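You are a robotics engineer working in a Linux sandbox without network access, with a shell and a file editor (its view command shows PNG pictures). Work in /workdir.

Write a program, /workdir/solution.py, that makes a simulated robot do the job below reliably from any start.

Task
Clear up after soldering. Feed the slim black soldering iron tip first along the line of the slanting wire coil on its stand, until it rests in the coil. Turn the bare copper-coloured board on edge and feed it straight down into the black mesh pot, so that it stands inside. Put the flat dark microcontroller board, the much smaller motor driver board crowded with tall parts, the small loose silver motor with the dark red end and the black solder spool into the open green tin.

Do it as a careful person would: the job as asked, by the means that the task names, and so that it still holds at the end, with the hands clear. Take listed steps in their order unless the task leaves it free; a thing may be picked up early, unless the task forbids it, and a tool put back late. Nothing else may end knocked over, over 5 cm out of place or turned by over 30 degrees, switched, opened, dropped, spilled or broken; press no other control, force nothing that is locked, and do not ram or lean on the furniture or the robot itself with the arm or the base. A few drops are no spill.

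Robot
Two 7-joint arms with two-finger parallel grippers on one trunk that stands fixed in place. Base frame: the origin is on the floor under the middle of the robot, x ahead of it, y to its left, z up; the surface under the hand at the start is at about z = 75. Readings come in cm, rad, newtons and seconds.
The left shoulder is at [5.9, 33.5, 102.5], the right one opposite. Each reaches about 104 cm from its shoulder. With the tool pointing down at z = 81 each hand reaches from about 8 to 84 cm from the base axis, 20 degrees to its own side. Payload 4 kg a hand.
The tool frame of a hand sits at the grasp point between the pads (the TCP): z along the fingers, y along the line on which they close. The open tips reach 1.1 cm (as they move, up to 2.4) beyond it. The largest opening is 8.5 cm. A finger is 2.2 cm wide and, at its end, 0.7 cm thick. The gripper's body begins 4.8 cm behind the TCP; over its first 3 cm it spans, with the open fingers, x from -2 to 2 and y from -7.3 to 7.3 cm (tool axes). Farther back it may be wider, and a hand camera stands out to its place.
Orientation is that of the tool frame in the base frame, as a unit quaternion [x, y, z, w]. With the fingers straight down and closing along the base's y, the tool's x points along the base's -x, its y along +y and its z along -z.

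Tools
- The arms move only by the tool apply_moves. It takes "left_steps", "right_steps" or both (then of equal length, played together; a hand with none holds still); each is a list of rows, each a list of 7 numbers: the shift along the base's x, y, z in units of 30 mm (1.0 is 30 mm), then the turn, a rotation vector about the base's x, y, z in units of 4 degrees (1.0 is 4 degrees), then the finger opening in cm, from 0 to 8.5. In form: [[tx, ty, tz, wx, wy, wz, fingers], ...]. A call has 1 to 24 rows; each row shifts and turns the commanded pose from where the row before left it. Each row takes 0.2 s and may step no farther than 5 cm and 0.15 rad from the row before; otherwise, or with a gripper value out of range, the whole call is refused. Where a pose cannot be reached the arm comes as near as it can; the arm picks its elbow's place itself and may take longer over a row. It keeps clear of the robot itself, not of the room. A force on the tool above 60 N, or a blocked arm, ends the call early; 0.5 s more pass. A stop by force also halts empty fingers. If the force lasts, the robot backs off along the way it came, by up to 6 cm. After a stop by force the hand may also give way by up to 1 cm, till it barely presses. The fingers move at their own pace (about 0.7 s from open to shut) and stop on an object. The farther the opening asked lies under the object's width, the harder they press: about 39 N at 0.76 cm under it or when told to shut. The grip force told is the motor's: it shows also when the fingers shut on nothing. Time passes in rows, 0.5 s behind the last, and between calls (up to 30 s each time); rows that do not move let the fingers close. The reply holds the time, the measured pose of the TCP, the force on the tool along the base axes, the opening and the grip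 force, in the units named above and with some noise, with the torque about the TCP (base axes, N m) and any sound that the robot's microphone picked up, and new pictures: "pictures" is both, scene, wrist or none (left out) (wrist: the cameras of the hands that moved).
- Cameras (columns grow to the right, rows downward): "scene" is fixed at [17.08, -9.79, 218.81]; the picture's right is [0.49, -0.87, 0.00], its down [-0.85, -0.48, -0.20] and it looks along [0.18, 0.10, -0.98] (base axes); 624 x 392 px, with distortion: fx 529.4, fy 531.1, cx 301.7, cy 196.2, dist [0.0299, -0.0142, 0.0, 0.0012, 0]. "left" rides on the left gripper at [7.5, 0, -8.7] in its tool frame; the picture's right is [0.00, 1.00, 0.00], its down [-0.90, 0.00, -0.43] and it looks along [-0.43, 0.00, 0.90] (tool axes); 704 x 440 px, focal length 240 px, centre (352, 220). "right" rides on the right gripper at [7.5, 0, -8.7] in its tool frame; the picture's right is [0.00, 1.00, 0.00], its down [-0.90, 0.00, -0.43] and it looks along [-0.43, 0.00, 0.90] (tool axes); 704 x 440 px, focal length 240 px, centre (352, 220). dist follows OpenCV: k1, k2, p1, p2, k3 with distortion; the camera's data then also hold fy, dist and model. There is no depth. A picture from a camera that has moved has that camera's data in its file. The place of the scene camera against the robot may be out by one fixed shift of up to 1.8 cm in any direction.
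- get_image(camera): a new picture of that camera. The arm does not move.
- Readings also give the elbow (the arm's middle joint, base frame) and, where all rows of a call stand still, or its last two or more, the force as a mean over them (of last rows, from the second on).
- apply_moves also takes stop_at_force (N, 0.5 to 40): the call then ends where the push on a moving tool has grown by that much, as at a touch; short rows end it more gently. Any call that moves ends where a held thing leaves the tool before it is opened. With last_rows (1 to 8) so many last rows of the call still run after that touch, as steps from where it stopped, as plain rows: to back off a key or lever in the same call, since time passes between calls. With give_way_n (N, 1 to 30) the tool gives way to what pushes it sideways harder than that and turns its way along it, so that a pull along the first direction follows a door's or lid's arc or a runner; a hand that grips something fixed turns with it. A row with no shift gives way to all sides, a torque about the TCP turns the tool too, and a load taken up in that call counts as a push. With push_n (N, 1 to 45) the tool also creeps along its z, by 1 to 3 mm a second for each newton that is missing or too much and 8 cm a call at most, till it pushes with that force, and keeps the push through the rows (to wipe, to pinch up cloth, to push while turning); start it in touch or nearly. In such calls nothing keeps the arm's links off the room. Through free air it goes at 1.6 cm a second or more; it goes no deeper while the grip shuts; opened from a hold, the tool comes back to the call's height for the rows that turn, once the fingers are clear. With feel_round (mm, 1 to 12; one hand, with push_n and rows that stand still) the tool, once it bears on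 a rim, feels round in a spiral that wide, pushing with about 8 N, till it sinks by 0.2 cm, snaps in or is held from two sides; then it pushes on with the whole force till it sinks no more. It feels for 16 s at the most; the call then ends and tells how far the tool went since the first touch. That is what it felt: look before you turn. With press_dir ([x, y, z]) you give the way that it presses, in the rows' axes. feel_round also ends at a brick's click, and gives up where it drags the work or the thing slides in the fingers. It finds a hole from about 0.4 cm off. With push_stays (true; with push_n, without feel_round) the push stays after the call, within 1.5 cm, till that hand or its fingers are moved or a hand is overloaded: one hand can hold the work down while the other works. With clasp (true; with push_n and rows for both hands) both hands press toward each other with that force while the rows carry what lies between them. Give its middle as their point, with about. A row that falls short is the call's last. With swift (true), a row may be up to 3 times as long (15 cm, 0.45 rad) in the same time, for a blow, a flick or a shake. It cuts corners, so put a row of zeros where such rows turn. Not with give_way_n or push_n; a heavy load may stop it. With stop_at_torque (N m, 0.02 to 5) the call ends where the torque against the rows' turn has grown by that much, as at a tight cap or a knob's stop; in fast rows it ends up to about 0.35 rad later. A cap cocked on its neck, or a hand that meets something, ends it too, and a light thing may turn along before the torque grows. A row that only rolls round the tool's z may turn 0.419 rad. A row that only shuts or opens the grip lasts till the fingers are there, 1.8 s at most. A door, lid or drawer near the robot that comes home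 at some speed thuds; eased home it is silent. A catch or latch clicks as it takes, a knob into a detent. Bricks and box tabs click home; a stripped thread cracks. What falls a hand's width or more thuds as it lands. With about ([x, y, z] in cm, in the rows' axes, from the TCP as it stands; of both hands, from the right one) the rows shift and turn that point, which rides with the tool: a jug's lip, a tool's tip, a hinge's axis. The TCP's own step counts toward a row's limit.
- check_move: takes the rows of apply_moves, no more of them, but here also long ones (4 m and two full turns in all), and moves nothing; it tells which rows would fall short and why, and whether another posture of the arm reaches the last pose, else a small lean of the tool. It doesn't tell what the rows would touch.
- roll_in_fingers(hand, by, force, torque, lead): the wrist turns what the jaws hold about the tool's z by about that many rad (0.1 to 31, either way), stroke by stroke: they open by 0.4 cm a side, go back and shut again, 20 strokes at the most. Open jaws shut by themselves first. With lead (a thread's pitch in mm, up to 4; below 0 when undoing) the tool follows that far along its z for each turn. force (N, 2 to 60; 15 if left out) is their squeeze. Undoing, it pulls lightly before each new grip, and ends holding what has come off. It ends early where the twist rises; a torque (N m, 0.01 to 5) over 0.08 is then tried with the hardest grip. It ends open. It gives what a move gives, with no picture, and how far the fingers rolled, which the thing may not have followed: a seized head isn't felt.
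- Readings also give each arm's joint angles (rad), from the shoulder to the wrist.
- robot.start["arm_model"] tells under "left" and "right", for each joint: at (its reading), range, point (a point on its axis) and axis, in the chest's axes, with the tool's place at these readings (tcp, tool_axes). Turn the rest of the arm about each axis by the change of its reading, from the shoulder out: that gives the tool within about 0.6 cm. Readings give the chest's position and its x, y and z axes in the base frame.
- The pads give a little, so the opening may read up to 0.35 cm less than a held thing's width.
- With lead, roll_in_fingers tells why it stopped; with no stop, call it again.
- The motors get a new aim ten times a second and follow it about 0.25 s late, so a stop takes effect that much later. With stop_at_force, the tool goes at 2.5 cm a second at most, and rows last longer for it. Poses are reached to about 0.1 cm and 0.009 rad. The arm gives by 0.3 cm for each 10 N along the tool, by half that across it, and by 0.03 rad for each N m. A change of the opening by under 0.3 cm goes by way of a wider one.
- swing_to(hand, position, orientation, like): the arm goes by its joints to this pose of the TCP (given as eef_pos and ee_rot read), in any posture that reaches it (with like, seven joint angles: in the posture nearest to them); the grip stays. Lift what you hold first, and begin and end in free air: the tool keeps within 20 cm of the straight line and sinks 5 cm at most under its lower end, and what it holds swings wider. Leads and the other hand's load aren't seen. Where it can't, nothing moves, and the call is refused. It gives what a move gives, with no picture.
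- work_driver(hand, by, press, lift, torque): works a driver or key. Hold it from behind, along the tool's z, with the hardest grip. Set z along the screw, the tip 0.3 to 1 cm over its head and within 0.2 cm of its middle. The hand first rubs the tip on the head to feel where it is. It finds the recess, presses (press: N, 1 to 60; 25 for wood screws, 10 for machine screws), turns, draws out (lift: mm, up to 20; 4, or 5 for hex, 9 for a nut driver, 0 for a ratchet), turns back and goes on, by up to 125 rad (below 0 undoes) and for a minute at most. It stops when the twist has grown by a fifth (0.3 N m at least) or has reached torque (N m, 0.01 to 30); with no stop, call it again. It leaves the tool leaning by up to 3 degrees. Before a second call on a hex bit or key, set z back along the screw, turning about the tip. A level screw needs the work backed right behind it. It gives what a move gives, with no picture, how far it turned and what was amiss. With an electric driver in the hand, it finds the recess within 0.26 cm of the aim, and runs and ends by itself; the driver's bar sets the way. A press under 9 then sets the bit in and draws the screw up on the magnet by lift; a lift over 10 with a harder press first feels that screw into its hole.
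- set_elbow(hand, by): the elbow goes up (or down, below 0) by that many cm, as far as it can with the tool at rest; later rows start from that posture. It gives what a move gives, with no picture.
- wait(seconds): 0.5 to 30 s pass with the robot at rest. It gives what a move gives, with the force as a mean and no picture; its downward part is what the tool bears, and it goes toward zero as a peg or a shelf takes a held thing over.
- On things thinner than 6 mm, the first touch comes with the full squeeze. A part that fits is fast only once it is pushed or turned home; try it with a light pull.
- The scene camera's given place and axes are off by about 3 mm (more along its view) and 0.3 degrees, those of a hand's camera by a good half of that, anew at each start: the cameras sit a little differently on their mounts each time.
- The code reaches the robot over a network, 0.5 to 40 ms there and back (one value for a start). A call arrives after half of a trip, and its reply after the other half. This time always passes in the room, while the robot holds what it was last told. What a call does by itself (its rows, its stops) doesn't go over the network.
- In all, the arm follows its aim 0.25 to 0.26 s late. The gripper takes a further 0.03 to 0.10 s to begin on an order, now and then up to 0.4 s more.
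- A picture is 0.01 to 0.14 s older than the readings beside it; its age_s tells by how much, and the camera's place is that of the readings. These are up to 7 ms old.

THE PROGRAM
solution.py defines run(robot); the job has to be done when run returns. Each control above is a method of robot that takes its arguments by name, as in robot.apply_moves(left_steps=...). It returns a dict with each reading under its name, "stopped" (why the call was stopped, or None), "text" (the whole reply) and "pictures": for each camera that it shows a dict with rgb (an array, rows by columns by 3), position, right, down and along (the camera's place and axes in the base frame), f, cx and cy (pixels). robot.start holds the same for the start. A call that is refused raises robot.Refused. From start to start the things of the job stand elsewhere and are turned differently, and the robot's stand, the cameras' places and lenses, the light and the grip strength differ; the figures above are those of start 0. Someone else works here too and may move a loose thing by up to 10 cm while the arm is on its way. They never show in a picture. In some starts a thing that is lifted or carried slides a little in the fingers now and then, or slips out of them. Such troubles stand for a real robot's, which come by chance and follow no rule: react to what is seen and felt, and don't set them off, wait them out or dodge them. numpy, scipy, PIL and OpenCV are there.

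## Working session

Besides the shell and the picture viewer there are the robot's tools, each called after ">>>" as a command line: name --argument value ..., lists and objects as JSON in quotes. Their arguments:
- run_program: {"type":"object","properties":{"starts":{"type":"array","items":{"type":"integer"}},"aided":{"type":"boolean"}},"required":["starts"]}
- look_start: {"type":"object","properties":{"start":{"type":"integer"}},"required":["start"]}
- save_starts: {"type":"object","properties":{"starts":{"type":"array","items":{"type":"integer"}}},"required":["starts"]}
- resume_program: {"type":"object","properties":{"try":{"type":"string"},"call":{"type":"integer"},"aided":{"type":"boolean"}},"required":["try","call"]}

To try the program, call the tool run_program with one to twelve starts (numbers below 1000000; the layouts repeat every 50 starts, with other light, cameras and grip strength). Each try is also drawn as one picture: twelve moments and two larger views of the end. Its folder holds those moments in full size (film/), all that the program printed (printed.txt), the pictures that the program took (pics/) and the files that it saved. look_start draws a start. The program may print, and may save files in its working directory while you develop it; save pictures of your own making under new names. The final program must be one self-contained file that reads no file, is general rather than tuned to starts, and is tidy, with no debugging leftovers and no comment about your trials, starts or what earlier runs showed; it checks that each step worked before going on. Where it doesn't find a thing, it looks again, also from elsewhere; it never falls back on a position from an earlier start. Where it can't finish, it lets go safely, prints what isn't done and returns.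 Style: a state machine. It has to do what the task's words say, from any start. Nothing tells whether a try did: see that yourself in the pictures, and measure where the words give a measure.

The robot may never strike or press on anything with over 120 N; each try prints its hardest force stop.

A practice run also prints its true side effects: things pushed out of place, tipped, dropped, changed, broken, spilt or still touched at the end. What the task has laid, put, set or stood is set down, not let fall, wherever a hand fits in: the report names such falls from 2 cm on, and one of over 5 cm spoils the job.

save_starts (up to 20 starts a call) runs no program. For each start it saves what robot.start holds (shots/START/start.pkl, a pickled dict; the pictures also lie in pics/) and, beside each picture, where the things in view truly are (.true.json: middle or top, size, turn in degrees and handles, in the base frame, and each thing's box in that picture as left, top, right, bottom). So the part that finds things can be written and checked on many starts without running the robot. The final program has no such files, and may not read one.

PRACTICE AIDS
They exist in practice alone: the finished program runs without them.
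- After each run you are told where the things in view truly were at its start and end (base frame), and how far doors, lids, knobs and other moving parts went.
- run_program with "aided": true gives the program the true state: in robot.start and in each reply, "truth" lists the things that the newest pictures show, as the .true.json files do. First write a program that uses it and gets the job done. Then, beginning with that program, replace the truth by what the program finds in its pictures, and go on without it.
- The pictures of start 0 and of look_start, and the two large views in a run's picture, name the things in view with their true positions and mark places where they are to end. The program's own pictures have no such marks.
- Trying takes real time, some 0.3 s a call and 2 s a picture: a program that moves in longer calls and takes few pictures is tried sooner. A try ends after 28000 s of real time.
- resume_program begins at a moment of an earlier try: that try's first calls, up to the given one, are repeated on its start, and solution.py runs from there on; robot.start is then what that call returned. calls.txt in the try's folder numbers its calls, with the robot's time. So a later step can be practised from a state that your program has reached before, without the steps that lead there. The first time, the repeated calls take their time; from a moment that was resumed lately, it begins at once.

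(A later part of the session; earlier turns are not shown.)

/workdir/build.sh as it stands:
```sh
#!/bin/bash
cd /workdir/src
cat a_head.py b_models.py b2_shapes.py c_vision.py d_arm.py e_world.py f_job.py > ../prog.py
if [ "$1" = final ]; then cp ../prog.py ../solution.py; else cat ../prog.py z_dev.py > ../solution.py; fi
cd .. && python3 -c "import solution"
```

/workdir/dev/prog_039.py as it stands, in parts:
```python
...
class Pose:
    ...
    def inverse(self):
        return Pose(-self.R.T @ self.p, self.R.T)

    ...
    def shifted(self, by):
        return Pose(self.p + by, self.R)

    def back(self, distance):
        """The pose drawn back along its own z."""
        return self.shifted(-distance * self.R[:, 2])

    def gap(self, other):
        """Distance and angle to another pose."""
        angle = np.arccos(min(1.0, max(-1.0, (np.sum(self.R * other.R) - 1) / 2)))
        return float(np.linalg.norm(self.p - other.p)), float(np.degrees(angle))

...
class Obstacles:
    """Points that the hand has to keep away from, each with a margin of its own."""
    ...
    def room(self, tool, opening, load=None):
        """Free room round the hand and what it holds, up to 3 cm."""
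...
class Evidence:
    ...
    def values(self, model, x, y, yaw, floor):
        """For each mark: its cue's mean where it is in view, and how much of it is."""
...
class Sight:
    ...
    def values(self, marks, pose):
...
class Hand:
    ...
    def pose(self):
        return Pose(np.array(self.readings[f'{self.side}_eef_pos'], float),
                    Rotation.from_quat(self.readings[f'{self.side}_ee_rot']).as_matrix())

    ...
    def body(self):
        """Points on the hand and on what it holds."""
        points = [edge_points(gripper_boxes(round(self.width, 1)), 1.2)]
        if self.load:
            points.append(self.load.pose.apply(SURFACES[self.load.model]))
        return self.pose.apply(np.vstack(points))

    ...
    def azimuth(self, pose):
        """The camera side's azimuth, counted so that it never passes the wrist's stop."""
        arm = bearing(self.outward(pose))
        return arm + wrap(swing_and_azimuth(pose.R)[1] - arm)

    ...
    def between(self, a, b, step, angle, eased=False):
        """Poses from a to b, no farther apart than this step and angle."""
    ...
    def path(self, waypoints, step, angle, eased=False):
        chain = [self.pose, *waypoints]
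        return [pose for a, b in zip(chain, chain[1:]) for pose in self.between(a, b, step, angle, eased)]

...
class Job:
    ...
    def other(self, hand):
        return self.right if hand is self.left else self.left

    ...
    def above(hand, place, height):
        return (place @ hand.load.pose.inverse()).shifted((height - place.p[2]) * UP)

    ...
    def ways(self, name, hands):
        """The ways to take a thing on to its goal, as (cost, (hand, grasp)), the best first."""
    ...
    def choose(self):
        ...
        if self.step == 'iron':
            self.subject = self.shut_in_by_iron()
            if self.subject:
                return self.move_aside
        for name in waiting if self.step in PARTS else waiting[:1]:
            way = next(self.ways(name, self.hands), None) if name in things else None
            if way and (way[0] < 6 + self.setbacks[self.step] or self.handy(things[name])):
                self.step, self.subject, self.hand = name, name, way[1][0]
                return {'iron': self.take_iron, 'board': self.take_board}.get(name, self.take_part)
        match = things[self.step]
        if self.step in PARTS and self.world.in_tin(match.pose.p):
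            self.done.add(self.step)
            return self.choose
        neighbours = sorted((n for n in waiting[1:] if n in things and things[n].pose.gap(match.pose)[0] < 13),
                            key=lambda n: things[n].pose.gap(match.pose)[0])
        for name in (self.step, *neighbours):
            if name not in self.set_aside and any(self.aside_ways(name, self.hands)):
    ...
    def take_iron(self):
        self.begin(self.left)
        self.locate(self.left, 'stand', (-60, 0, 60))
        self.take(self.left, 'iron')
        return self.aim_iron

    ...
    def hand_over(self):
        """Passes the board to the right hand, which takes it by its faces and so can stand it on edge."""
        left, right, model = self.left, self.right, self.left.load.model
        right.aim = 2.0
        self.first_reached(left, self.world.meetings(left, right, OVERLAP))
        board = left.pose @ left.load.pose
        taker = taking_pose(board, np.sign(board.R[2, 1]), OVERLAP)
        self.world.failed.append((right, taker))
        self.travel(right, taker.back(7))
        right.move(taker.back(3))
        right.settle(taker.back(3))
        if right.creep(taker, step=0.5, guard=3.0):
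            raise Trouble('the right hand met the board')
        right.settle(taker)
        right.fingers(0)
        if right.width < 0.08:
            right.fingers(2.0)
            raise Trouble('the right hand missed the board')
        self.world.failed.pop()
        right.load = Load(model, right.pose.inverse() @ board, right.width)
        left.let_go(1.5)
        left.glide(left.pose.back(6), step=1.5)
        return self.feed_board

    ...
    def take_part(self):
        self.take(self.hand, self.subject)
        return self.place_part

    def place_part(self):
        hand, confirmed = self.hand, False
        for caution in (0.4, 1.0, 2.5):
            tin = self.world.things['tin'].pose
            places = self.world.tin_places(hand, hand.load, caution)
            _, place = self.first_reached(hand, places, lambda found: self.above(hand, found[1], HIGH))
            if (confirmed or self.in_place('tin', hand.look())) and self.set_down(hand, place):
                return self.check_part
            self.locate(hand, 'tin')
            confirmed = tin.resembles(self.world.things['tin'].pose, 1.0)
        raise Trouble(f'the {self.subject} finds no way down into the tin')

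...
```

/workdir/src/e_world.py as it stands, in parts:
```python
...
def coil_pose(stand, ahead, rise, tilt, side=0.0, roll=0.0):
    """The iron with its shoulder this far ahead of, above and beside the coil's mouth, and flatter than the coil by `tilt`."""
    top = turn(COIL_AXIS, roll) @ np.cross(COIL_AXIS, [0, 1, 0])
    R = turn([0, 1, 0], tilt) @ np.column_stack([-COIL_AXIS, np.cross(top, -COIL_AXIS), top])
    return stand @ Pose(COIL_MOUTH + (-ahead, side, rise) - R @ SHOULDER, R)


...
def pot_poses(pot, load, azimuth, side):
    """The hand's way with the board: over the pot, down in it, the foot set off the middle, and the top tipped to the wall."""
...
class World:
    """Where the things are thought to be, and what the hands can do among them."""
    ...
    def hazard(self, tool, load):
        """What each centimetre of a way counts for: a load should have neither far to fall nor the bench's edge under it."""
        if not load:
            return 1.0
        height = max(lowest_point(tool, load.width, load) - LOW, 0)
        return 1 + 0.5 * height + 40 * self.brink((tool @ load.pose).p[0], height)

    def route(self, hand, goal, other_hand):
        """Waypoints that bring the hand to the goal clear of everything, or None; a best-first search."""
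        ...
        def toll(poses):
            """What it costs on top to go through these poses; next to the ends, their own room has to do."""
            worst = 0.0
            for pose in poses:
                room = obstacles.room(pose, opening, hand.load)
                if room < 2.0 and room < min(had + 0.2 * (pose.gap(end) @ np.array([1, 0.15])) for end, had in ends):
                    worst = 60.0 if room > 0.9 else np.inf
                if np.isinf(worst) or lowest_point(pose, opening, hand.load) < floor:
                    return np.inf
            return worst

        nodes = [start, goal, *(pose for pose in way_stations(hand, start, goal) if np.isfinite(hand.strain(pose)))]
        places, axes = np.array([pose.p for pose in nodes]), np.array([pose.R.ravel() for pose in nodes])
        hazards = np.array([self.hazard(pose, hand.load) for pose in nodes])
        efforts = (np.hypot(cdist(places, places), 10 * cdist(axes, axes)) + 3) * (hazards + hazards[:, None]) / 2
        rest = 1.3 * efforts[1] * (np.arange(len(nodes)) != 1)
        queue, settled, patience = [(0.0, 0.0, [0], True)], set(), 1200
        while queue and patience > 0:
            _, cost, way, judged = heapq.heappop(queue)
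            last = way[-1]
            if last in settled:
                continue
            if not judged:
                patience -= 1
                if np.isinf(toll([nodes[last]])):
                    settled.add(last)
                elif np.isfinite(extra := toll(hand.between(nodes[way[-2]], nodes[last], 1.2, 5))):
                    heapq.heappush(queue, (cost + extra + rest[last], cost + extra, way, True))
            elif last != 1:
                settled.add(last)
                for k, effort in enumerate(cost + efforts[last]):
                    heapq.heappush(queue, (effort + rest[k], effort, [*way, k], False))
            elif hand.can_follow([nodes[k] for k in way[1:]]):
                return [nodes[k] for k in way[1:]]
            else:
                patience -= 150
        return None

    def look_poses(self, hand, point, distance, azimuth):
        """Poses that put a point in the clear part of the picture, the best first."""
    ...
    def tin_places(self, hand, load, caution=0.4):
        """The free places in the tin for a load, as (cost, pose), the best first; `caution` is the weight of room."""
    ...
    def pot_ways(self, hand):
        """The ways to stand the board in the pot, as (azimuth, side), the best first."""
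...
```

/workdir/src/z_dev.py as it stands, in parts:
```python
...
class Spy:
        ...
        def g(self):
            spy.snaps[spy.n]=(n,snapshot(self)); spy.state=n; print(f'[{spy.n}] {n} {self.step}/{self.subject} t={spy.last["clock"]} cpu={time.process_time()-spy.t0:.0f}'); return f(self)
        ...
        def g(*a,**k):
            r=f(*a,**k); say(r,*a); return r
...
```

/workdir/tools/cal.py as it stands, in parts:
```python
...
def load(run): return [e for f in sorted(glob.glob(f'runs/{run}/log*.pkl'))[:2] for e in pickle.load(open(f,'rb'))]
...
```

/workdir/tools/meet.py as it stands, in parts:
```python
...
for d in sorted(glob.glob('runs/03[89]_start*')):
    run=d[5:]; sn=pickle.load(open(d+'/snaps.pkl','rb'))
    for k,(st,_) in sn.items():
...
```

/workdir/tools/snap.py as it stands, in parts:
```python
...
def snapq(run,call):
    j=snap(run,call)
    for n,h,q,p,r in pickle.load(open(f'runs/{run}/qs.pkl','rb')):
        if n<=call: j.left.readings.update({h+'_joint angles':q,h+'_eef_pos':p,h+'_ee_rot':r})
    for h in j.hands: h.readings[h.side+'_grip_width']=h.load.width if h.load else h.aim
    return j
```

```bash
cd /workdir && python3 - <<'E'
from tools.ed import *
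sub('e_world.py',"""queue, settled, patience = [(0.0, 0.0, [0], True)], set(), 1200
        while queue and patience > 0:""","""queue, settled, refusals = [(0.0, 0.0, [0], True)], set(), 0
        while queue and refusals < 8:""")
sub('e_world.py',"""                patience -= 1
""","")
sub('e_world.py',"patience -= 150","refusals += 1")
sub('e_world.py',"worst = 60.0 if","worst = 40.0 if")
E
./build.sh; cat > tools/rt2.py <<'E'
# old against new planner on real situations
from tools.snap import *
import glob,importlib.util
sp=importlib.util.spec_from_file_location('old','dev/prog_039.py'); O=importlib.util.module_from_spec(sp); sys.modules['old']=O; sp.loader.exec_module(O)
def stats(j,h,r):
    if not r: return None
    ch=[h.pose,*r]; ob=S.Obstacles(j.world.things.values(),j.world.clutter,j.other(h).body())
    P=[p for a,b in zip(ch,ch[1:]) for p in h.between(a,b,0.5,2)]
    L=sum(a.gap(b)[0] for a,b in zip(ch,ch[1:])); hz=sum(j.world.hazard(b,h.load)*a.gap(b)[0] for a,b in zip(P,P[1:]))
    rows=len(h.path(r,*((3.0,7.0) if h.load else (4.5,8.0)),eased=True))
    return L,hz,rows,min(ob.room(p,h.load.width if h.load else max(h.width,h.aim),h.load) for p in P)
tot={}
for d in sorted(glob.glob(sys.argv[1])):
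    run=d[5:]; sn=pickle.load(open(d+'/snaps.pkl','rb'))
    for k,(st,_) in sn.items():
        j=snapq(run,k); W=j.world; h=j.hand
        try:
            if st=='aim_iron':
                iron=S.coil_pose(W.things['stand'].pose,*S.BEFORE_COIL); goal=iron.shifted(-1.5*iron.R[:,0])@h.load.pose.inverse()
            elif st=='feed_board':
                h=j.right; put(j.left,j.left.home); goal=S.pot_poses(W.things['pot'].pose,h.load,*next(W.pot_ways(h)))[0]
            elif st in('take_part','take_board'):
                put(j.other(h),j.other(h).home); g=next(j.ways(j.subject,[h]))[1][1]; h.aim=g.opening; goal=(W.things[j.subject].pose@g.tool).back(S.HOVER)
            elif st=='check_part':
                goal=next(W.look_poses(h,W.things['tin'].pose.p+2*S.UP,25,h.azimuth(h.pose)))
            elif st=='place_part':
                goal=j.above(h,next(W.tin_places(h,h.load,0.4))[1],S.HIGH)
            else: continue
        except StopIteration: continue
        t=time.time(); a=O.World.route(W,h,goal,j.other(h)); ta=time.time()-t
        t=time.time(); b=W.route(h,goal,j.other(h)); tb=time.time()-t
        A,B=stats(j,h,a),stats(j,h,b)
        if not A or not B or tb>5 or B[1]>A[1]*1.2+5 or B[3]<min(A[3],1.9)-0.4: print(run,k,st,A and np.round(A,1),B and np.round(B,1),f'{ta:.1f} {tb:.1f}')
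        if A and B: tot.setdefault(st,[]).append([*A,ta,*B,tb])
for st,v in tot.items(): print(st,len(v),np.mean(v,0).round(1))
E
python3 -m tools.rt2 'runs/03[89]_start*'
```

```text
Traceback (most recent call last):
  File "/workdir/tools/rt2.py", line 30, in <module>
    t=time.time(); a=O.World.route(W,h,goal,j.other(h)); ta=time.time()-t
                     ~~~~~~~~~~~~~^^^^^^^^^^^^^^^^^^^^^
  File "/workdir/dev/prog_039.py", line 1263, in route
    start, obstacles = hand.pose, Obstacles(self.things.values(), self.clutter, other_hand.body())
                                  ~~~~~~~~~^^^^^^^^^^^^^^^^^^^^^^^^^^^^^^^^^^^^^^^^^^^^^^^^^^^^^^^
  File "/workdir/dev/prog_039.py", line 474, in __init__
    points = [match.pose.apply(SURFACES[match.model]) for match in things]
                               ~~~~~~~~^^^^^^^^^^^^^
KeyError: Model(name='tin', size=(17.0, 13.0, 5.0), marks=(Mark(cue='edge', z=5.0, points=array([[-7.6 ,  6.4 ],
       [-7.48,  6.4 ],
       [-7.36,  6.4 ],
       [-7.24,  6.4 ],
       [-7.11,  6.4 ],
       [-6.99,  6.4 ],
       [-6.87,  6.4 ],
       [-6.75,  6.4 ],
       [-6.63,  6.4 ],
       [-6.51,  6.4 ],
       [-6.38,  6.4 ],
       [-6.26,  6.4 ],
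       [-6.14,  6.4 ],
       [-6.02,  6.4 ],
       [-5.9 ,  6.4 ],
       [-5.78,  6.4 ],
       [-5.65,  6.4 ],
       [-5.53,  6.4 ],
       [-5.41,  6.4 ],
       [-5.29,  6.4 ],
       [-5.17,  6.4 ],
       [-5.05,  6.4 ],
       [-4.92,  6.4 ],
       [-4.8 ,  6.4 ],
       [-4.68,  6.4 ],
       [-4.56,  6.4 ],
       [-4.44,  6.4 ],
       [-4.32,  6.4 ],
       [-4.2 ,  6.4 ],
       [-4.07,  6.4 ],
       [-3.95,  6.4 ],
       [-3.83,  6.4 ],
       [-3.71,  6.4 ],
       [-3.59,  6.4 ],
       [-3.47,  6.4 ],
       [-3.34,  6.4 ],
       [-3.22,  6.4 ],
       [-3.1 ,  6.4 ],
       [-2.98,  6.4 ],
       [-2.86,  6.4 ],
       [-2.74,  6.4 ],
       [-2.61,  6.4 ],
       [-2.49,  6.4 ],
       [-2.37,  6.4 ],
       [-2.25,  6.4 ],
       [-2.13,  6.4 ],
       [-2.01,  6.4 ],
       [-1.88,  6.4 ],
       [-1.76,  6.4 ],
       [-1.64,  6.4 ],
       [-1.52,  6.4 ],
       [-1.4 ,  6.4 ],
       [-1.28,  6.4 ],
       [-1.16,  6.4 ],
       [-1.03,  6.4 ],
       [-0.91,  6.4 ],
       [-0.79,  6.4 ],
       [-0.67,  6.4 ],
       [-0.55,  6.4 ],
       [-0.43,  6.4 ],
       [-0.3 ,  6.4 ],
       [-0.18,  6.4 ],
       [-0.06,  6.4 ],
       [ 0.06,  6.4 ],
       [ 0.18,  6.4 ],
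       [ 0.3 ,  6.4 ],
       [ 0.43,  6.4 ],
       [ 0.55,  6.4 ],
       [ 0.67,  6.4 ],
       [ 0.79,  6.4 ],
       [ 0.91,  6.4 ],
       [ 1.03,  6.4 ],
       [ 1.16,  6.4 ],
       [ 1.28,  6.4 ],
       [ 1.4 ,  6.4 ],
       [ 1.52,  6.4 ],
       [ 1.64,  6.4 ],
       [ 1.76,  6.4 ],
       [ 1.88,  6.4 ],
       [ 2.01,  6.4 ],
       [ 2.13,  6.4 ],
       [ 2.25,  6.4 ],
       [ 2.37,  6.4 ],
       [ 2.49,  6.4 ],
       [ 2.61,  6.4 ],
       [ 2.74,  6.4 ],
       [ 2.86,  6.4 ],
       [ 2.98,  6.4 ],
       [ 3.1 ,  6.4 ],
       [ 3.22,  6.4 ],
       [ 3.34,  6.4 ],
       [ 3.47,  6.4 ],
       [ 3.59,  6.4 ],
       [ 3.71,  6.4 ],
       [ 3.83,  6.4 ],
       [ 3.95,  6.4 ],
       [ 4.07,  6.4 ],
       [ 4.2 ,  6.4 ],
       [ 4.32,  6.4 ],
       [ 4.44,  6.4 ],
       [ 4.56,  6.4 ],
       [ 4.68,  6.4 ],
       [ 4.8 ,  6.4 ],
       [ 4.92,  6.4 ],
       [ 5.05,  6.4 ],
       [ 5.17,  6.4 ],
       [ 5.29,  6.4 ],
       [ 5.41,  6.4 ],
       [ 5.53,  6.4 ],
       [ 5.65,  6.4 ],
       [ 5.78,  6.4 ],
       [ 5.9 ,  6.4 ],
       [ 6.02,  6.4 ],
       [ 6.14,  6.4 ],
       [ 6.26,  6.4 ],
       [ 6.38,  6.4 ],
       [ 6.51,  6.4 ],
       [ 6.63,  6.4 ],
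       [ 6.75,  6.4 ],
       [ 6.87,  6.4 ],
       [ 6.99,  6.4 ],
       [ 7.11,  6.4 ],
       [ 7.24,  6.4 ],
       [ 7.36,  6.4 ],
       [ 7.48,  6.4 ],
       [ 7.6 ,  6.4 ],
       [-7.6 , -6.4 ],
       [-7.48, -6.4 ],
       [-7.36, -6.4 ],
       [-7.24, -6.4 ],
       [-7.11, -6.4 ],
       [-6.99, -6.4 ],
       [-6.87, -6.4 ],
       [-6.75, -6.4 ],
       [-6.63, -6.4 ],
       [-6.51, -6.4 ],
       [-6.38, -6.4 ],
       [-6.26, -6.4 ],
       [-6.14, -6.4 ],
       [-6.02, -6.4 ],
       [-5.9 , -6.4 ],
       [-5.78, -6.4 ],
       [-5.65, -6.4 ],
       [-5.53, -6.4 ],
       [-5.41, -6.4 ],
       [-5.29, -6.4 ],
       [-5.17, -6.4 ],
       [-5.05, -6.4 ],
       [-4.92, -6.4 ],
       [-4.8 , -6.4 ],
       [-4.68, -6.4 ],
       [-4.56, -6.4 ],
       [-4.44, -6.4 ],
       [-4.32, -6.4 ],
       [-4.2 , -6.4 ],
       [-4.07, -6.4 ],
       [-3.95, -6.4 ],
       [-3.83, -6.4 ],
       [-3.71, -6.4 ],
       [-3.59, -6.4 ],
       [-3.47, -6.4 ],
       [-3.34, -6.4 ],
       [-3.22, -6.4 ],
       [-3.1 , -6.4 ],
       [-2.98, -6.4 ],
       [-2.86, -6.4 ],
       [-2.74, -6.4 ],
       [-2.61, -6.4 ],
       [-2.49, -6.4 ],
       [-2.37, -6.4 ],
       [-2.25, -6.4 ],
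       [-2.13, -6.4 ],
       [-2.01, -6.4 ],
       [-1.88, -6.4 ],
       [-1.76, -6.4 ],
       [-1.64, -6.4 ],
       [-1.52, -6.4 ],
       [-1.4 , -6.4 ],
       [-1.28, -6.4 ],
       [-1.16, -6.4 ],
       [-1.03, -6.4 ],
       [-0.91, -6.4 ],
       [-0.79, -6.4 ],
       [-0.67, -6.4 ],
       [-0.55, -6.4 ],
       [-0.43, -6.4 ],
       [-0.3 , -6.4 ],
       [-0.18, -6.4 ],
       [-0.06, -6.4 ],
       [ 0.06, -6.4 ],
       [ 0.18, -6.4 ],
       [ 0.3 , -6.4 ],
       [ 0.43, -6.4 ],
       [ 0.55, -6.4 ],
       [ 0.67, -6.4 ],
       [ 0.79, -6.4 ],
       [ 0.91, -6.4 ],
       [ 1.03, -6.4 ],
       [ 1.16, -6.4 ],
       [ 1.28, -6.4 ],
       [ 1.4 , -6.4 ],
       [ 1.52, -6.4 ],
       [ 1.64, -6.4 ],
       [ 1.76, -6.4 ],
       [ 1.88, -6.4 ],
       [ 2.01, -6.4 ],
       [ 2.13, -6.4 ],
       [ 2.25, -6.4 ],
       [ 2.37, -6.4 ],
       [ 2.49, -6.4 ],
       [ 2.61, -6.4 ],
       [ 2.74, -6.4 ],
       [ 2.86, -6.4 ],
       [ 2.98, -6.4 ],
       [ 3.1 , -6.4 ],
       [ 3.22, -6.4 ],
       [ 3.34, -6.4 ],
       [ 3.47, -6.4 ],
       [ 3.59, -6.4 ],
       [ 3.71, -6.4 ],
       [ 3.83, -6.4 ],
       [ 3.95, -6.4 ],
       [ 4.07, -6.4 ],
       [ 4.2 , -6.4 ],
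       [ 4.32, -6.4 ],
       [ 4.44, -6.4 ],
       [ 4.56, -6.4 ],
       [ 4.68, -6.4 ],
       [ 4.8 , -6.4 ],
       [ 4.92, -6.4 ],
       [ 5.05, -6.4 ],
       [ 5.17, -6.4 ],
       [ 5.29, -6.4 ],
       [ 5.41, -6.4 ],
       [ 5.53, -6.4 ],
       [ 5.65, -6.4 ],
       [ 5.78, -6.4 ],
       [ 5.9 , -6.4 ],
       [ 6.02, -6.4 ],
       [ 6.14, -6.4 ],
       [ 6.26, -6.4 ],
       [ 6.38, -6.4 ],
       [ 6.51, -6.4 ],
       [ 6.63, -6.4 ],
       [ 6.75, -6.4 ],
       [ 6.87, -6.4 ],
       [ 6.99, -6.4 ],
       [ 7.11, -6.4 ],
       [ 7.24, -6.4 ],
       [ 7.36, -6.4 ],
       [ 7.48, -6.4 ],
       [ 7.6 , -6.4 ],
       [ 8.4 , -5.6 ],
       [ 8.4 , -5.48],
       [ 8.4 , -5.36],
       [ 8.4 , -5.23],
       [ 8.4 , -5.11],
       [ 8.4 , -4.99],
       [ 8.4 , -4.87],
       [ 8.4 , -4.75],
       [ 8.4 , -4.63],
       [ 8.4 , -4.5 ],
       [ 8.4 , -4.38],
       [ 8.4 , -4.26],
       [ 8.4 , -4.14],
       [ 8.4 , -4.02],
       [ 8.4 , -3.9 ],
       [ 8.4 , -3.77],
       [ 8.4 , -3.65],
       [ 8.4 , -3.53],
       [ 8.4 , -3.41],
       [ 8.4 , -3.29],
       [ 8.4 , -3.17],
       [ 8.4 , -3.04],
       [ 8.4 , -2.92],
       [ 8.4 , -2.8 ],
       [ 8.4 , -2.68],
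       [ 8.4 , -2.56],
       [ 8.4 , -2.43],
       [ 8.4 , -2.31],
       [ 8.4 , -2.19],
       [ 8.4 , -2.07],
       [ 8.4 , -1.95],
       [ 8.4 , -1.83],
       [ 8.4 , -1.7 ],
       [ 8.4 , -1.58],
       [ 8.4 , -1.46],
       [ 8.4 , -1.34],
       [ 8.4 , -1.22],
       [ 8.4 , -1.1 ],
       [ 8.4 , -0.97],
       [ 8.4 , -0.85],
       [ 8.4 , -0.73],
       [ 8.4 , -0.61],
       [ 8.4 , -0.49],
       [ 8.4 , -0.37],
       [ 8.4 , -0.24],
       [ 8.4 , -0.12],
       [ 8.4 ,  0.  ],
       [ 8.4 ,  0.12],
       [ 8.4 ,  0.24],
       [ 8.4 ,  0.37],
       [ 8.4 ,  0.49],
       [ 8.4 ,  0.61],
       [ 8.4 ,  0.73],
       [ 8.4 ,  0.85],
       [ 8.4 ,  0.97],
       [ 8.4 ,  1.1 ],
       [ 8.4 ,  1.22],
       [ 8.4 ,  1.34],
       [ 8.4 ,  1.46],
       [ 8.4 ,  1.58],
       [ 8.4 ,  1.7 ],
       [ 8.4 ,  1.83],
       [ 8.4 ,  1.95],
       [ 8.4 ,  2.07],
       [ 8.4 ,  2.19],
       [ 8.4 ,  2.31],
       [ 8.4 ,  2.43],
       [ 8.4 ,  2.56],
       [ 8.4 ,  2.68],
       [ 8.4 ,  2.8 ],
       [ 8.4 ,  2.92],
       [ 8.4 ,  3.04],
       [ 8.4 ,  3.17],
       [ 8.4 ,  3.29],
       [ 8.4 ,  3.41],
       [ 8.4 ,  3.53],
       [ 8.4 ,  3.65],
       [ 8.4 ,  3.77],
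       [ 8.4 ,  3.9 ],
       [ 8.4 ,  4.02],
       [ 8.4 ,  4.14],
       [ 8.4 ,  4.26],
       [ 8.4 ,  4.38],
       [ 8.4 ,  4.5 ],
       [ 8.4 ,  4.63],
       [ 8.4 ,  4.75],
       [ 8.4 ,  4.87],
       [ 8.4 ,  4.99],
       [ 8.4 ,  5.11],
       [ 8.4 ,  5.23],
       [ 8.4 ,  5.36],
       [ 8.4 ,  5.48],
       [ 8.4 ,  5.6 ],
       [-8.4 , -5.6 ],
       [-8.4 , -5.48],
       [-8.4 , -5.36],
       [-8.4 , -5.23],
       [-8.4 , -5.11],
       [-8.4 , -4.99],
       [-8.4 , -4.87],
       [-8.4 , -4.75],
       [-8.4 , -4.63],
       [-8.4 , -4.5 ],
       [-8.4 , -4.38],
       [-8.4 , -4.26],
       [-8.4 , -4.14],
       [-8.4 , -4.02],
       [-8.4 , -3.9 ],
       [-8.4 , -3.77],
       [-8.4 , -3.65],
       [-8.4 , -3.53],
       [-8.4 , -3.41],
       [-8.4 , -3.29],
       [-8.4 , -3.17],
       [-8.4 , -3.04],
       [-8.4 , -2.92],
       [-8.4 , -2.8 ],
       [-8.4 , -2.68],
       [-8.4 , -2.56],
       [-8.4 , -2.43],
       [-8.4 , -2.31],
       [-8.4 , -2.19],
       [-8.4 , -2.07],
       [-8.4 , -1.95],
       [-8.4 , -1.83],
       [-8.4 , -1.7 ],
       [-8.4 , -1.58],
       [-8.4 , -1.46],
       [-8.4 , -1.34],
       [-8.4 , -1.22],
       [-8.4 , -1.1 ],
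       [-8.4 , -0.97],
       [-8.4 , -0.85],
       [-8.4 , -0.73],
       [-8.4 , -0.61],
       [-8.4 , -0.49],
       [-8.4 , -0.37],
       [-8.4 , -0.24],
       [-8.4 , -0.12],
       [-8.4 ,  0.  ],
       [-8.4 ,  0.12],
       [-8.4 ,  0.24],
       [-8.4 ,  0.37],
       [-8.4 ,  0.49],
       [-8.4 ,  0.61],
       [-8.4 ,  0.73],
       [-8.4 ,  0.85],
       [-8.4 ,  0.97],
       [-8.4 ,  1.1 ],
       [-8.4 ,  1.22],
       [-8.4 ,  1.34],
       [-8.4 ,  1.46],
       [-8.4 ,  1.58],
       [-8.4 ,  1.7 ],
       [-8.4 ,  1.83],
       [-8.4 ,  1.95],
       [-8.4 ,  2.07],
       [-8.4 ,  2.19],
       [-8.4 ,  2.31],
       [-8.4 ,  2.43],
       [-8.4 ,  2.56],
       [-8.4 ,  2.68],
       [-8.4 ,  2.8 ],
       [-8.4 ,  2.92],
       [-8.4 ,  3.04],
       [-8.4 ,  3.17],
       [-8.4 ,  3.29],
       [-8.4 ,  3.41],
       [-8.4 ,  3.53],
       [-8.4 ,  3.65],
       [-8.4 ,  3.77],
       [-8.4 ,  3.9 ],
       [-8.4 ,  4.02],
       [-8.4 ,  4.14],
       [-8.4 ,  4.26],
       [-8.4 ,  4.38],
       [-8.4 ,  4.5 ],
       [-8.4 ,  4.63],
       [-8.4 ,  4.75],
       [-8.4 ,  4.87],
       [-8.4 ,  4.99],
       [-8.4 ,  5.11],
       [-8.4 ,  5.23],
       [-8.4 ,  5.36],
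       [-8.4 ,  5.48],
       [-8.4 ,  5.6 ]]), weight=1.0, normals=array([1.57, 1.57, 1.57, 1.57, 1.57, 1.57, 1.57, 1.57, 1.57, 1.57, 1.57, 1.57, 1.57, 1.57, 1.57, 1.57, 1.57, 1.57, 1.57, 1.57, 1.57, 1.57, 1.57, 1.57, 1.57, 1.57, 1.57, 1.57, 1.57, 1.57, 1.57, 1.57,
       1.57, 1.57, 1.57, 1.57, 1.57, 1.57, 1.57, 1.57, 1.57, 1.57, 1.57, 1.57, 1.57, 1.57, 1.57, 1.57, 1.57, 1.57, 1.57, 1.57, 1.57, 1.57, 1.57, 1.57, 1.57, 1.57, 1.57, 1.57, 1.57, 1.57, 1.57, 1.57,
       1.57, 1.57, 1.57, 1.57, 1.57, 1.57, 1.57, 1.57, 1.57, 1.57, 1.57, 1.57, 1.57, 1.57, 1.57, 1.57, 1.57, 1.57, 1.57, 1.57, 1.57, 1.57, 1.57, 1.57, 1.57, 1.57, 1.57, 1.57, 1.57, 1.57, 1.57, 1.57,
       1.57, 1.57, 1.57, 1.57, 1.57, 1.57, 1.57, 1.57, 1.57, 1.57, 1.57, 1.57, 1.57, 1.57, 1.57, 1.57, 1.57, 1.57, 1.57, 1.57, 1.57, 1.57, 1.57, 1.57, 1.57, 1.57, 1.57, 1.57, 1.57, 1.57, 1.57, 1.57,
       1.57, 1.57, 1.57, 1.57, 1.57, 1.57, 1.57, 1.57, 1.57, 1.57, 1.57, 1.57, 1.57, 1.57, 1.57, 1.57, 1.57, 1.57, 1.57, 1.57, 1.57, 1.57, 1.57, 1.57, 1.57, 1.57, 1.57, 1.57, 1.57, 1.57, 1.57, 1.57,
       1.57, 1.57, 1.57, 1.57, 1.57, 1.57, 1.57, 1.57, 1.57, 1.57, 1.57, 1.57, 1.57, 1.57, 1.57, 1.57, 1.57, 1.57, 1.57, 1.57, 1.57, 1.57, 1.57, 1.57, 1.57, 1.57, 1.57, 1.57, 1.57, 1.57, 1.57, 1.57,
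       1.57, 1.57, 1.57, 1.57, 1.57, 1.57, 1.57, 1.57, 1.57, 1.57, 1.57, 1.57, 1.57, 1.57, 1.57, 1.57, 1.57, 1.57, 1.57, 1.57, 1.57, 1.57, 1.57, 1.57, 1.57, 1.57, 1.57, 1.57, 1.57, 1.57, 1.57, 1.57,
       1.57, 1.57, 1.57, 1.57, 1.57, 1.57, 1.57, 1.57, 1.57, 1.57, 1.57, 1.57, 1.57, 1.57, 1.57, 1.57, 1.57, 1.57, 1.57, 1.57, 1.57, 1.57, 1.57, 1.57, 1.57, 1.57, 1.57, 1.57, 3.14, 3.14, 3.14, 3.14,
       3.14, 3.14, 3.14, 3.14, 3.14, 3.14, 3.14, 3.14, 3.14, 3.14, 3.14, 3.14, 3.14, 3.14, 3.14, 3.14, 3.14, 3.14, 3.14, 3.14, 3.14, 3.14, 3.14, 3.14, 3.14, 3.14, 3.14, 3.14, 3.14, 3.14, 3.14, 3.14,
       3.14, 3.14, 3.14, 3.14, 3.14, 3.14, 3.14, 3.14, 3.14, 3.14, 3.14, 3.14, 3.14, 3.14, 3.14, 3.14, 3.14, 3.14, 3.14, 3.14, 3.14, 3.14, 3.14, 3.14, 3.14, 3.14, 3.14, 3.14, 3.14, 3.14, 3.14, 3.14,
       3.14, 3.14, 3.14, 3.14, 3.14, 3.14, 3.14, 3.14, 3.14, 3.14, 3.14, 3.14, 3.14, 3.14, 3.14, 3.14, 3.14, 3.14, 3.14, 3.14, 3.14, 3.14, 3.14, 3.14, 3.14, 3.14, 3.14, 3.14, 3.14, 3.14, 3.14, 3.14,
       3.14, 3.14, 3.14, 3.14, 3.14, 3.14, 3.14, 3.14, 3.14, 3.14, 3.14, 3.14, 3.14, 3.14, 3.14, 3.14, 3.14, 3.14, 3.14, 3.14, 3.14, 3.14, 3.14, 3.14, 3.14, 3.14, 3.14, 3.14, 3.14, 3.14, 3.14, 3.14,
       3.14, 3.14, 3.14, 3.14, 3.14, 3.14, 3.14, 3.14, 3.14, 3.14, 3.14, 3.14, 3.14, 3.14, 3.14, 3.14, 3.14, 3.14, 3.14, 3.14, 3.14, 3.14, 3.14, 3.14, 3.14, 3.14, 3.14, 3.14, 3.14, 3.14, 3.14, 3.14,
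       3.14, 3.14, 3.14, 3.14, 3.14, 3.14, 3.14, 3.14, 3.14, 3.14, 3.14, 3.14, 3.14, 3.14, 3.14, 3.14, 3.14, 3.14, 3.14, 3.14, 3.14, 3.14]), absent=False), Mark(cue='green', z=3.5, points=array([[-8.  , -6.  ],
       [-8.  , -5.43],
       [-8.  , -4.86],
       ...,
       [ 8.  ,  4.86],
       [ 8.  ,  5.43],
       [ 8.  ,  6.  ]], shape=(638, 2)), weight=1.0, normals=None, absent=False), Mark(cue='green', z=5.0, points=array([[-8.  ,  6.  ],
       [-7.88,  6.  ],
       [-7.76,  6.  ],
       [-7.64,  6.  ],
       [-7.52,  6.  ],
       [-7.39,  6.  ],
       [-7.27,  6.  ],
       [-7.15,  6.  ],
       [-7.03,  6.  ],
       [-6.91,  6.  ],
       [-6.79,  6.  ],
       [-6.67,  6.  ],
       [-6.55,  6.  ],
       [-6.42,  6.  ],
       [-6.3 ,  6.  ],
       [-6.18,  6.  ],
       [-6.06,  6.  ],
       [-5.94,  6.  ],
       [-5.82,  6.  ],
       [-5.7 ,  6.  ],
       [-5.58,  6.  ],
       [-5.45,  6.  ],
       [-5.33,  6.  ],
       [-5.21,  6.  ],
       [-5.09,  6.  ],
       [-4.97,  6.  ],
       [-4.85,  6.  ],
       [-4.73,  6.  ],
       [-4.61,  6.  ],
       [-4.48,  6.  ],
       [-4.36,  6.  ],
       [-4.24,  6.  ],
       [-4.12,  6.  ],
       [-4.  ,  6.  ],
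       [-3.88,  6.  ],
       [-3.76,  6.  ],
       [-3.64,  6.  ],
       [-3.52,  6.  ],
       [-3.39,  6.  ],
       [-3.27,  6.  ],
       [-3.15,  6.  ],
       [-3.03,  6.  ],
       [-2.91,  6.  ],
       [-2.79,  6.  ],
       [-2.67,  6.  ],
       [-2.55,  6.  ],
       [-2.42,  6.  ],
       [-2.3 ,  6.  ],
       [-2.18,  6.  ],
       [-2.06,  6.  ],
       [-1.94,  6.  ],
       [-1.82,  6.  ],
       [-1.7 ,  6.  ],
       [-1.58,  6.  ],
       [-1.45,  6.  ],
       [-1.33,  6.  ],
       [-1.21,  6.  ],
       [-1.09,  6.  ],
       [-0.97,  6.  ],
       [-0.85,  6.  ],
       [-0.73,  6.  ],
       [-0.61,  6.  ],
       [-0.48,  6.  ],
       [-0.36,  6.  ],
       [-0.24,  6.  ],
       [-0.12,  6.  ],
       [ 0.  ,  6.  ],
       [ 0.12,  6.  ],
       [ 0.24,  6.  ],
       [ 0.36,  6.  ],
       [ 0.48,  6.  ],
       [ 0.61,  6.  ],
       [ 0.73,  6.  ],
       [ 0.85,  6.  ],
       [ 0.97,  6.  ],
       [ 1.09,  6.  ],
       [ 1.21,  6.  ],
       [ 1.33,  6.  ],
       [ 1.45,  6.  ],
       [ 1.58,  6.  ],
       [ 1.7 ,  6.  ],
       [ 1.82,  6.  ],
       [ 1.94,  6.  ],
       [ 2.06,  6.  ],
       [ 2.18,  6.  ],
       [ 2.3 ,  6.  ],
       [ 2.42,  6.  ],
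       [ 2.55,  6.  ],
       [ 2.67,  6.  ],
       [ 2.79,  6.  ],
       [ 2.91,  6.  ],
       [ 3.03,  6.  ],
       [ 3.15,  6.  ],
       [ 3.27,  6.  ],
       [ 3.39,  6.  ],
       [ 3.52,  6.  ],
       [ 3.64,  6.  ],
       [ 3.76,  6.  ],
       [ 3.88,  6.  ],
       [ 4.  ,  6.  ],
       [ 4.12,  6.  ],
       [ 4.24,  6.  ],
       [ 4.36,  6.  ],
       [ 4.48,  6.  ],
       [ 4.61,  6.  ],
       [ 4.73,  6.  ],
       [ 4.85,  6.  ],
       [ 4.97,  6.  ],
       [ 5.09,  6.  ],
       [ 5.21,  6.  ],
       [ 5.33,  6.  ],
       [ 5.45,  6.  ],
       [ 5.58,  6.  ],
       [ 5.7 ,  6.  ],
       [ 5.82,  6.  ],
       [ 5.94,  6.  ],
       [ 6.06,  6.  ],
       [ 6.18,  6.  ],
       [ 6.3 ,  6.  ],
       [ 6.42,  6.  ],
       [ 6.55,  6.  ],
       [ 6.67,  6.  ],
       [ 6.79,  6.  ],
       [ 6.91,  6.  ],
       [ 7.03,  6.  ],
       [ 7.15,  6.  ],
       [ 7.27,  6.  ],
       [ 7.39,  6.  ],
       [ 7.52,  6.  ],
       [ 7.64,  6.  ],
       [ 7.76,  6.  ],
       [ 7.88,  6.  ],
       [ 8.  ,  6.  ],
       [-8.  , -6.  ],
       [-7.88, -6.  ],
       [-7.76, -6.  ],
       [-7.64, -6.  ],
       [-7.52, -6.  ],
       [-7.39, -6.  ],
       [-7.27, -6.  ],
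       [-7.15, -6.  ],
       [-7.03, -6.  ],
       [-6.91, -6.  ],
       [-6.79, -6.  ],
       [-6.67, -6.  ],
       [-6.55, -6.  ],
       [-6.42, -6.  ],
       [-6.3 , -6.  ],
       [-6.18, -6.  ],
       [-6.06, -6.  ],
       [-5.94, -6.  ],
       [-5.82, -6.  ],
       [-5.7 , -6.  ],
       [-5.58, -6.  ],
       [-5.45, -6.  ],
       [-5.33, -6.  ],
       [-5.21, -6.  ],
       [-5.09, -6.  ],
       [-4.97, -6.  ],
       [-4.85, -6.  ],
       [-4.73, -6.  ],
       [-4.61, -6.  ],
       [-4.48, -6.  ],
       [-4.36, -6.  ],
       [-4.24, -6.  ],
       [-4.12, -6.  ],
       [-4.  , -6.  ],
       [-3.88, -6.  ],
       [-3.76, -6.  ],
       [-3.64, -6.  ],
       [-3.52, -6.  ],
       [-3.39, -6.  ],
       [-3.27, -6.  ],
       [-3.15, -6.  ],
       [-3.03, -6.  ],
       [-2.91, -6.  ],
       [-2.79, -6.  ],
       [-2.67, -6.  ],
       [-2.55, -6.  ],
       [-2.42, -6.  ],
       [-2.3 , -6.  ],
       [-2.18, -6.  ],
       [-2.06, -6.  ],
       [-1.94, -6.  ],
       [-1.82, -6.  ],
       [-1.7 , -6.  ],
       [-1.58, -6.  ],
       [-1.45, -6.  ],
       [-1.33, -6.  ],
       [-1.21, -6.  ],
       [-1.09, -6.  ],
       [-0.97, -6.  ],
       [-0.85, -6.  ],
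       [-0.73, -6.  ],
       [-0.61, -6.  ],
       [-0.48, -6.  ],
       [-0.36, -6.  ],
       [-0.24, -6.  ],
       [-0.12, -6.  ],
       [ 0.  , -6.  ],
       [ 0.12, -6.  ],
       [ 0.24, -6.  ],
       [ 0.36, -6.  ],
       [ 0.48, -6.  ],
       [ 0.61, -6.  ],
       [ 0.73, -6.  ],
       [ 0.85, -6.  ],
       [ 0.97, -6.  ],
       [ 1.09, -6.  ],
       [ 1.21, -6.  ],
       [ 1.33, -6.  ],
       [ 1.45, -6.  ],
       [ 1.58, -6.  ],
       [ 1.7 , -6.  ],
       [ 1.82, -6.  ],
       [ 1.94, -6.  ],
       [ 2.06, -6.  ],
       [ 2.18, -6.  ],
       [ 2.3 , -6.  ],
       [ 2.42, -6.  ],
       [ 2.55, -6.  ],
       [ 2.67, -6.  ],
       [ 2.79, -6.  ],
       [ 2.91, -6.  ],
       [ 3.03, -6.  ],
       [ 3.15, -6.  ],
       [ 3.27, -6.  ],
       [ 3.39, -6.  ],
       [ 3.52, -6.  ],
       [ 3.64, -6.  ],
       [ 3.76, -6.  ],
       [ 3.88, -6.  ],
       [ 4.  , -6.  ],
       [ 4.12, -6.  ],
       [ 4.24, -6.  ],
       [ 4.36, -6.  ],
       [ 4.48, -6.  ],
       [ 4.61, -6.  ],
       [ 4.73, -6.  ],
       [ 4.85, -6.  ],
       [ 4.97, -6.  ],
       [ 5.09, -6.  ],
       [ 5.21, -6.  ],
       [ 5.33, -6.  ],
       [ 5.45, -6.  ],
       [ 5.58, -6.  ],
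       [ 5.7 , -6.  ],
       [ 5.82, -6.  ],
       [ 5.94, -6.  ],
       [ 6.06, -6.  ],
       [ 6.18, -6.  ],
       [ 6.3 , -6.  ],
       [ 6.42, -6.  ],
       [ 6.55, -6.  ],
       [ 6.67, -6.  ],
       [ 6.79, -6.  ],
       [ 6.91, -6.  ],
       [ 7.03, -6.  ],
       [ 7.15, -6.  ],
       [ 7.27, -6.  ],
       [ 7.39, -6.  ],
       [ 7.52, -6.  ],
       [ 7.64, -6.  ],
       [ 7.76, -6.  ],
       [ 7.88, -6.  ],
       [ 8.  , -6.  ],
       [ 8.  , -6.  ],
       [ 8.  , -5.88],
       [ 8.  , -5.76],
       [ 8.  , -5.64],
       [ 8.  , -5.52],
       [ 8.  , -5.39],
       [ 8.  , -5.27],
       [ 8.  , -5.15],
       [ 8.  , -5.03],
       [ 8.  , -4.91],
       [ 8.  , -4.79],
       [ 8.  , -4.67],
       [ 8.  , -4.55],
       [ 8.  , -4.42],
       [ 8.  , -4.3 ],
       [ 8.  , -4.18],
       [ 8.  , -4.06],
       [ 8.  , -3.94],
       [ 8.  , -3.82],
       [ 8.  , -3.7 ],
       [ 8.  , -3.58],
       [ 8.  , -3.45],
       [ 8.  , -3.33],
       [ 8.  , -3.21],
       [ 8.  , -3.09],
       [ 8.  , -2.97],
       [ 8.  , -2.85],
       [ 8.  , -2.73],
       [ 8.  , -2.61],
       [ 8.  , -2.48],
       [ 8.  , -2.36],
       [ 8.  , -2.24],
       [ 8.  , -2.12],
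       [ 8.  , -2.  ],
       [ 8.  , -1.88],
       [ 8.  , -1.76],
       [ 8.  , -1.64],
       [ 8.  , -1.52],
       [ 8.  , -1.39],
       [ 8.  , -1.27],
       [ 8.  , -1.15],
       [ 8.  , -1.03],
       [ 8.  , -0.91],
       [ 8.  , -0.79],
       [ 8.  , -0.67],
       [ 8.  , -0.55],
       [ 8.  , -0.42],
       [ 8.  , -0.3 ],
       [ 8.  , -0.18],
       [ 8.  , -0.06],
       [ 8.  ,  0.06],
       [ 8.  ,  0.18],
       [ 8.  ,  0.3 ],
       [ 8.  ,  0.42],
       [ 8.  ,  0.55],
       [ 8.  ,  0.67],
       [ 8.  ,  0.79],
       [ 8.  ,  0.91],
       [ 8.  ,  1.03],
       [ 8.  ,  1.15],
       [ 8.  ,  1.27],
       [ 8.  ,  1.39],
       [ 8.  ,  1.52],
       [ 8.  ,  1.64],
       [ 8.  ,  1.76],
       [ 8.  ,  1.88],
       [ 8.  ,  2.  ],
       [ 8.  ,  2.12],
       [ 8.  ,  2.24],
       [ 8.  ,  2.36],
       [ 8.  ,  2.48],
       [ 8.  ,  2.61],
       [ 8.  ,  2.73],
       [ 8.  ,  2.85],
       [ 8.  ,  2.97],
       [ 8.  ,  3.09],
       [ 8.  ,  3.21],
       [ 8.  ,  3.33],
       [ 8.  ,  3.45],
       [ 8.  ,  3.58],
       [ 8.  ,  3.7 ],
       [ 8.  ,  3.82],
       [ 8.  ,  3.94],
       [ 8.  ,  4.06],
       [ 8.  ,  4.18],
       [ 8.  ,  4.3 ],
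       [ 8.  ,  4.42],
       [ 8.  ,  4.55],
       [ 8.  ,  4.67],
       [ 8.  ,  4.79],
       [ 8.  ,  4.91],
       [ 8.  ,  5.03],
       [ 8.  ,  5.15],
       [ 8.  ,  5.27],
       [ 8.  ,  5.39],
       [ 8.  ,  5.52],
       [ 8.  ,  5.64],
       [ 8.  ,  5.76],
       [ 8.  ,  5.88],
       [ 8.  ,  6.  ],
       [-8.  , -6.  ],
       [-8.  , -5.88],
       [-8.  , -5.76],
       [-8.  , -5.64],
       [-8.  , -5.52],
       [-8.  , -5.39],
       [-8.  , -5.27],
       [-8.  , -5.15],
       [-8.  , -5.03],
       [-8.  , -4.91],
       [-8.  , -4.79],
       [-8.  , -4.67],
       [-8.  , -4.55],
       [-8.  , -4.42],
       [-8.  , -4.3 ],
       [-8.  , -4.18],
       [-8.  , -4.06],
       [-8.  , -3.94],
       [-8.  , -3.82],
       [-8.  , -3.7 ],
       [-8.  , -3.58],
       [-8.  , -3.45],
       [-8.  , -3.33],
       [-8.  , -3.21],
       [-8.  , -3.09],
       [-8.  , -2.97],
       [-8.  , -2.85],
       [-8.  , -2.73],
       [-8.  , -2.61],
       [-8.  , -2.48],
       [-8.  , -2.36],
       [-8.  , -2.24],
       [-8.  , -2.12],
       [-8.  , -2.  ],
       [-8.  , -1.88],
       [-8.  , -1.76],
       [-8.  , -1.64],
       [-8.  , -1.52],
       [-8.  , -1.39],
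       [-8.  , -1.27],
       [-8.  , -1.15],
       [-8.  , -1.03],
       [-8.  , -0.91],
       [-8.  , -0.79],
       [-8.  , -0.67],
       [-8.  , -0.55],
       [-8.  , -0.42],
       [-8.  , -0.3 ],
       [-8.  , -0.18],
       [-8.  , -0.06],
       [-8.  ,  0.06],
       [-8.  ,  0.18],
       [-8.  ,  0.3 ],
       [-8.  ,  0.42],
       [-8.  ,  0.55],
       [-8.  ,  0.67],
       [-8.  ,  0.79],
       [-8.  ,  0.91],
       [-8.  ,  1.03],
       [-8.  ,  1.15],
       [-8.  ,  1.27],
       [-8.  ,  1.39],
       [-8.  ,  1.52],
       [-8.  ,  1.64],
       [-8.  ,  1.76],
       [-8.  ,  1.88],
       [-8.  ,  2.  ],
       [-8.  ,  2.12],
       [-8.  ,  2.24],
       [-8.  ,  2.36],
       [-8.  ,  2.48],
       [-8.  ,  2.61],
       [-8.  ,  2.73],
       [-8.  ,  2.85],
       [-8.  ,  2.97],
       [-8.  ,  3.09],
       [-8.  ,  3.21],
       [-8.  ,  3.33],
       [-8.  ,  3.45],
       [-8.  ,  3.58],
       [-8.  ,  3.7 ],
       [-8.  ,  3.82],
       [-8.  ,  3.94],
       [-8.  ,  4.06],
       [-8.  ,  4.18],
       [-8.  ,  4.3 ],
       [-8.  ,  4.42],
       [-8.  ,  4.55],
       [-8.  ,  4.67],
       [-8.  ,  4.79],
       [-8.  ,  4.91],
       [-8.  ,  5.03],
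       [-8.  ,  5.15],
       [-8.  ,  5.27],
       [-8.  ,  5.39],
       [-8.  ,  5.52],
       [-8.  ,  5.64],
       [-8.  ,  5.76],
       [-8.  ,  5.88],
       [-8.  ,  6.  ]]), weight=1.0, normals=None, absent=False), Mark(cue='green', z=5.0, points=array([[-9.1 ,  7.1 ],
       [-8.98,  7.1 ],
       [-8.86,  7.1 ],
       ...,
       [-9.1 ,  6.86],
       [-9.1 ,  6.98],
       [-9.1 ,  7.1 ]], shape=(538, 2)), weight=1.0, normals=None, absent=True)), period=180, sure=0.55, round=False, tumbled=False)
```

```bash
cd /workdir && sed -i "s/sp.loader.exec_module(O)/sp.loader.exec_module(O); O.SURFACES=S.SURFACES/" tools/rt2.py && python3 -m tools.rt2 'runs/03[89]_start*' 2>&1 | cut -c1-150 | head -50
```

```text
038_start76 283 place_part [ 30.8 189.8  23.    1.7] [ 29.8 125.6  29.    1.2] 0.5 2.0
038_start77 241 place_part [ 24.7 100.1  15.    1.6] [26.4 83.4 15.   1.6] 0.3 5.0
038_start86 265 place_part [ 36.4 263.5  32.    1.6] [34.2 95.  22.   1. ] 0.4 1.9
038_start86 317 place_part [21.  93.6 23.   2.2] [21.3 59.1 24.   1.2] 0.3 3.1
038_start88 231 place_part [ 31.5 167.8  17.    1.8] [ 29.5 121.8  16.    1.3] 0.6 0.6
038_start89 304 place_part [ 24.7 166.5  56.    1.6] [18.  41.3 43.   1. ] 1.0 2.7
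039_start100 270 place_part [24.6 60.3 14.   1.7] [21.2 51.6 12.   1.7] 0.5 7.1
039_start100 291 place_part [ 21.3 163.3  12.    2. ] [17.9 81.7 10.   1.2] 0.3 2.9
039_start102 237 take_part None [60.6 60.3 46.   2.6] 7.8 2.8
039_start102 294 place_part [27.6 63.3 17.   1.4] [23.7 52.3 20.   1.4] 0.4 6.2
039_start103 377 place_part [26.1 69.7 16.   1.7] [23.2 55.8 23.   1.7] 0.3 6.4
039_start104 240 place_part [23.4 61.  40.   1.8] [22.7 50.6 44.   1.8] 0.6 5.8
039_start105 138 take_board [31.3 30.9 25.   1.2] [48.4 47.9 31.   2. ] 5.6 1.7
039_start105 431 place_part [22.  65.7 13.   1.6] [21.3 53.2 12.   1.6] 0.3 6.4
039_start106 262 place_part [ 44.4 810.9  26.    1.6] [18.6 85.3 17.   1. ] 0.5 1.2
039_start108 289 place_part [ 18.2 142.2  35.    1.7] [27.4 69.9 38.   1.1] 0.3 1.5
039_start109 195 feed_board [ 21.4 228.9  18.    2.1] [18.3 90.3 14.   1.4] 0.2 0.5
039_start109 263 place_part [24.5 64.7 14.   1.8] [23.8 58.8 14.   1.8] 0.2 5.6
aim_iron 21 [ 24.2 101.9  35.5   2.3   0.2  29.6  59.7  39.4   2.2   0.9]
take_board 29 [37.1 36.7 19.2  2.9  0.3 37.7 37.3 19.4  2.9  0.1]
feed_board 21 [ 31.  240.3  18.1   2.1   0.3  30.3 118.1  18.3   1.9   0.9]
take_part 83 [25.9 25.5 14.5  2.9  0.1 26.1 25.6 14.3  2.9  0. ]
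place_part 82 [ 23.8 111.4  21.5   1.6   0.4  24.2  70.5  23.5   1.5   2.3]
check_part 80 [7.3 6.8 3.  3.  0.1 7.3 6.8 3.  3.  0. ]
```

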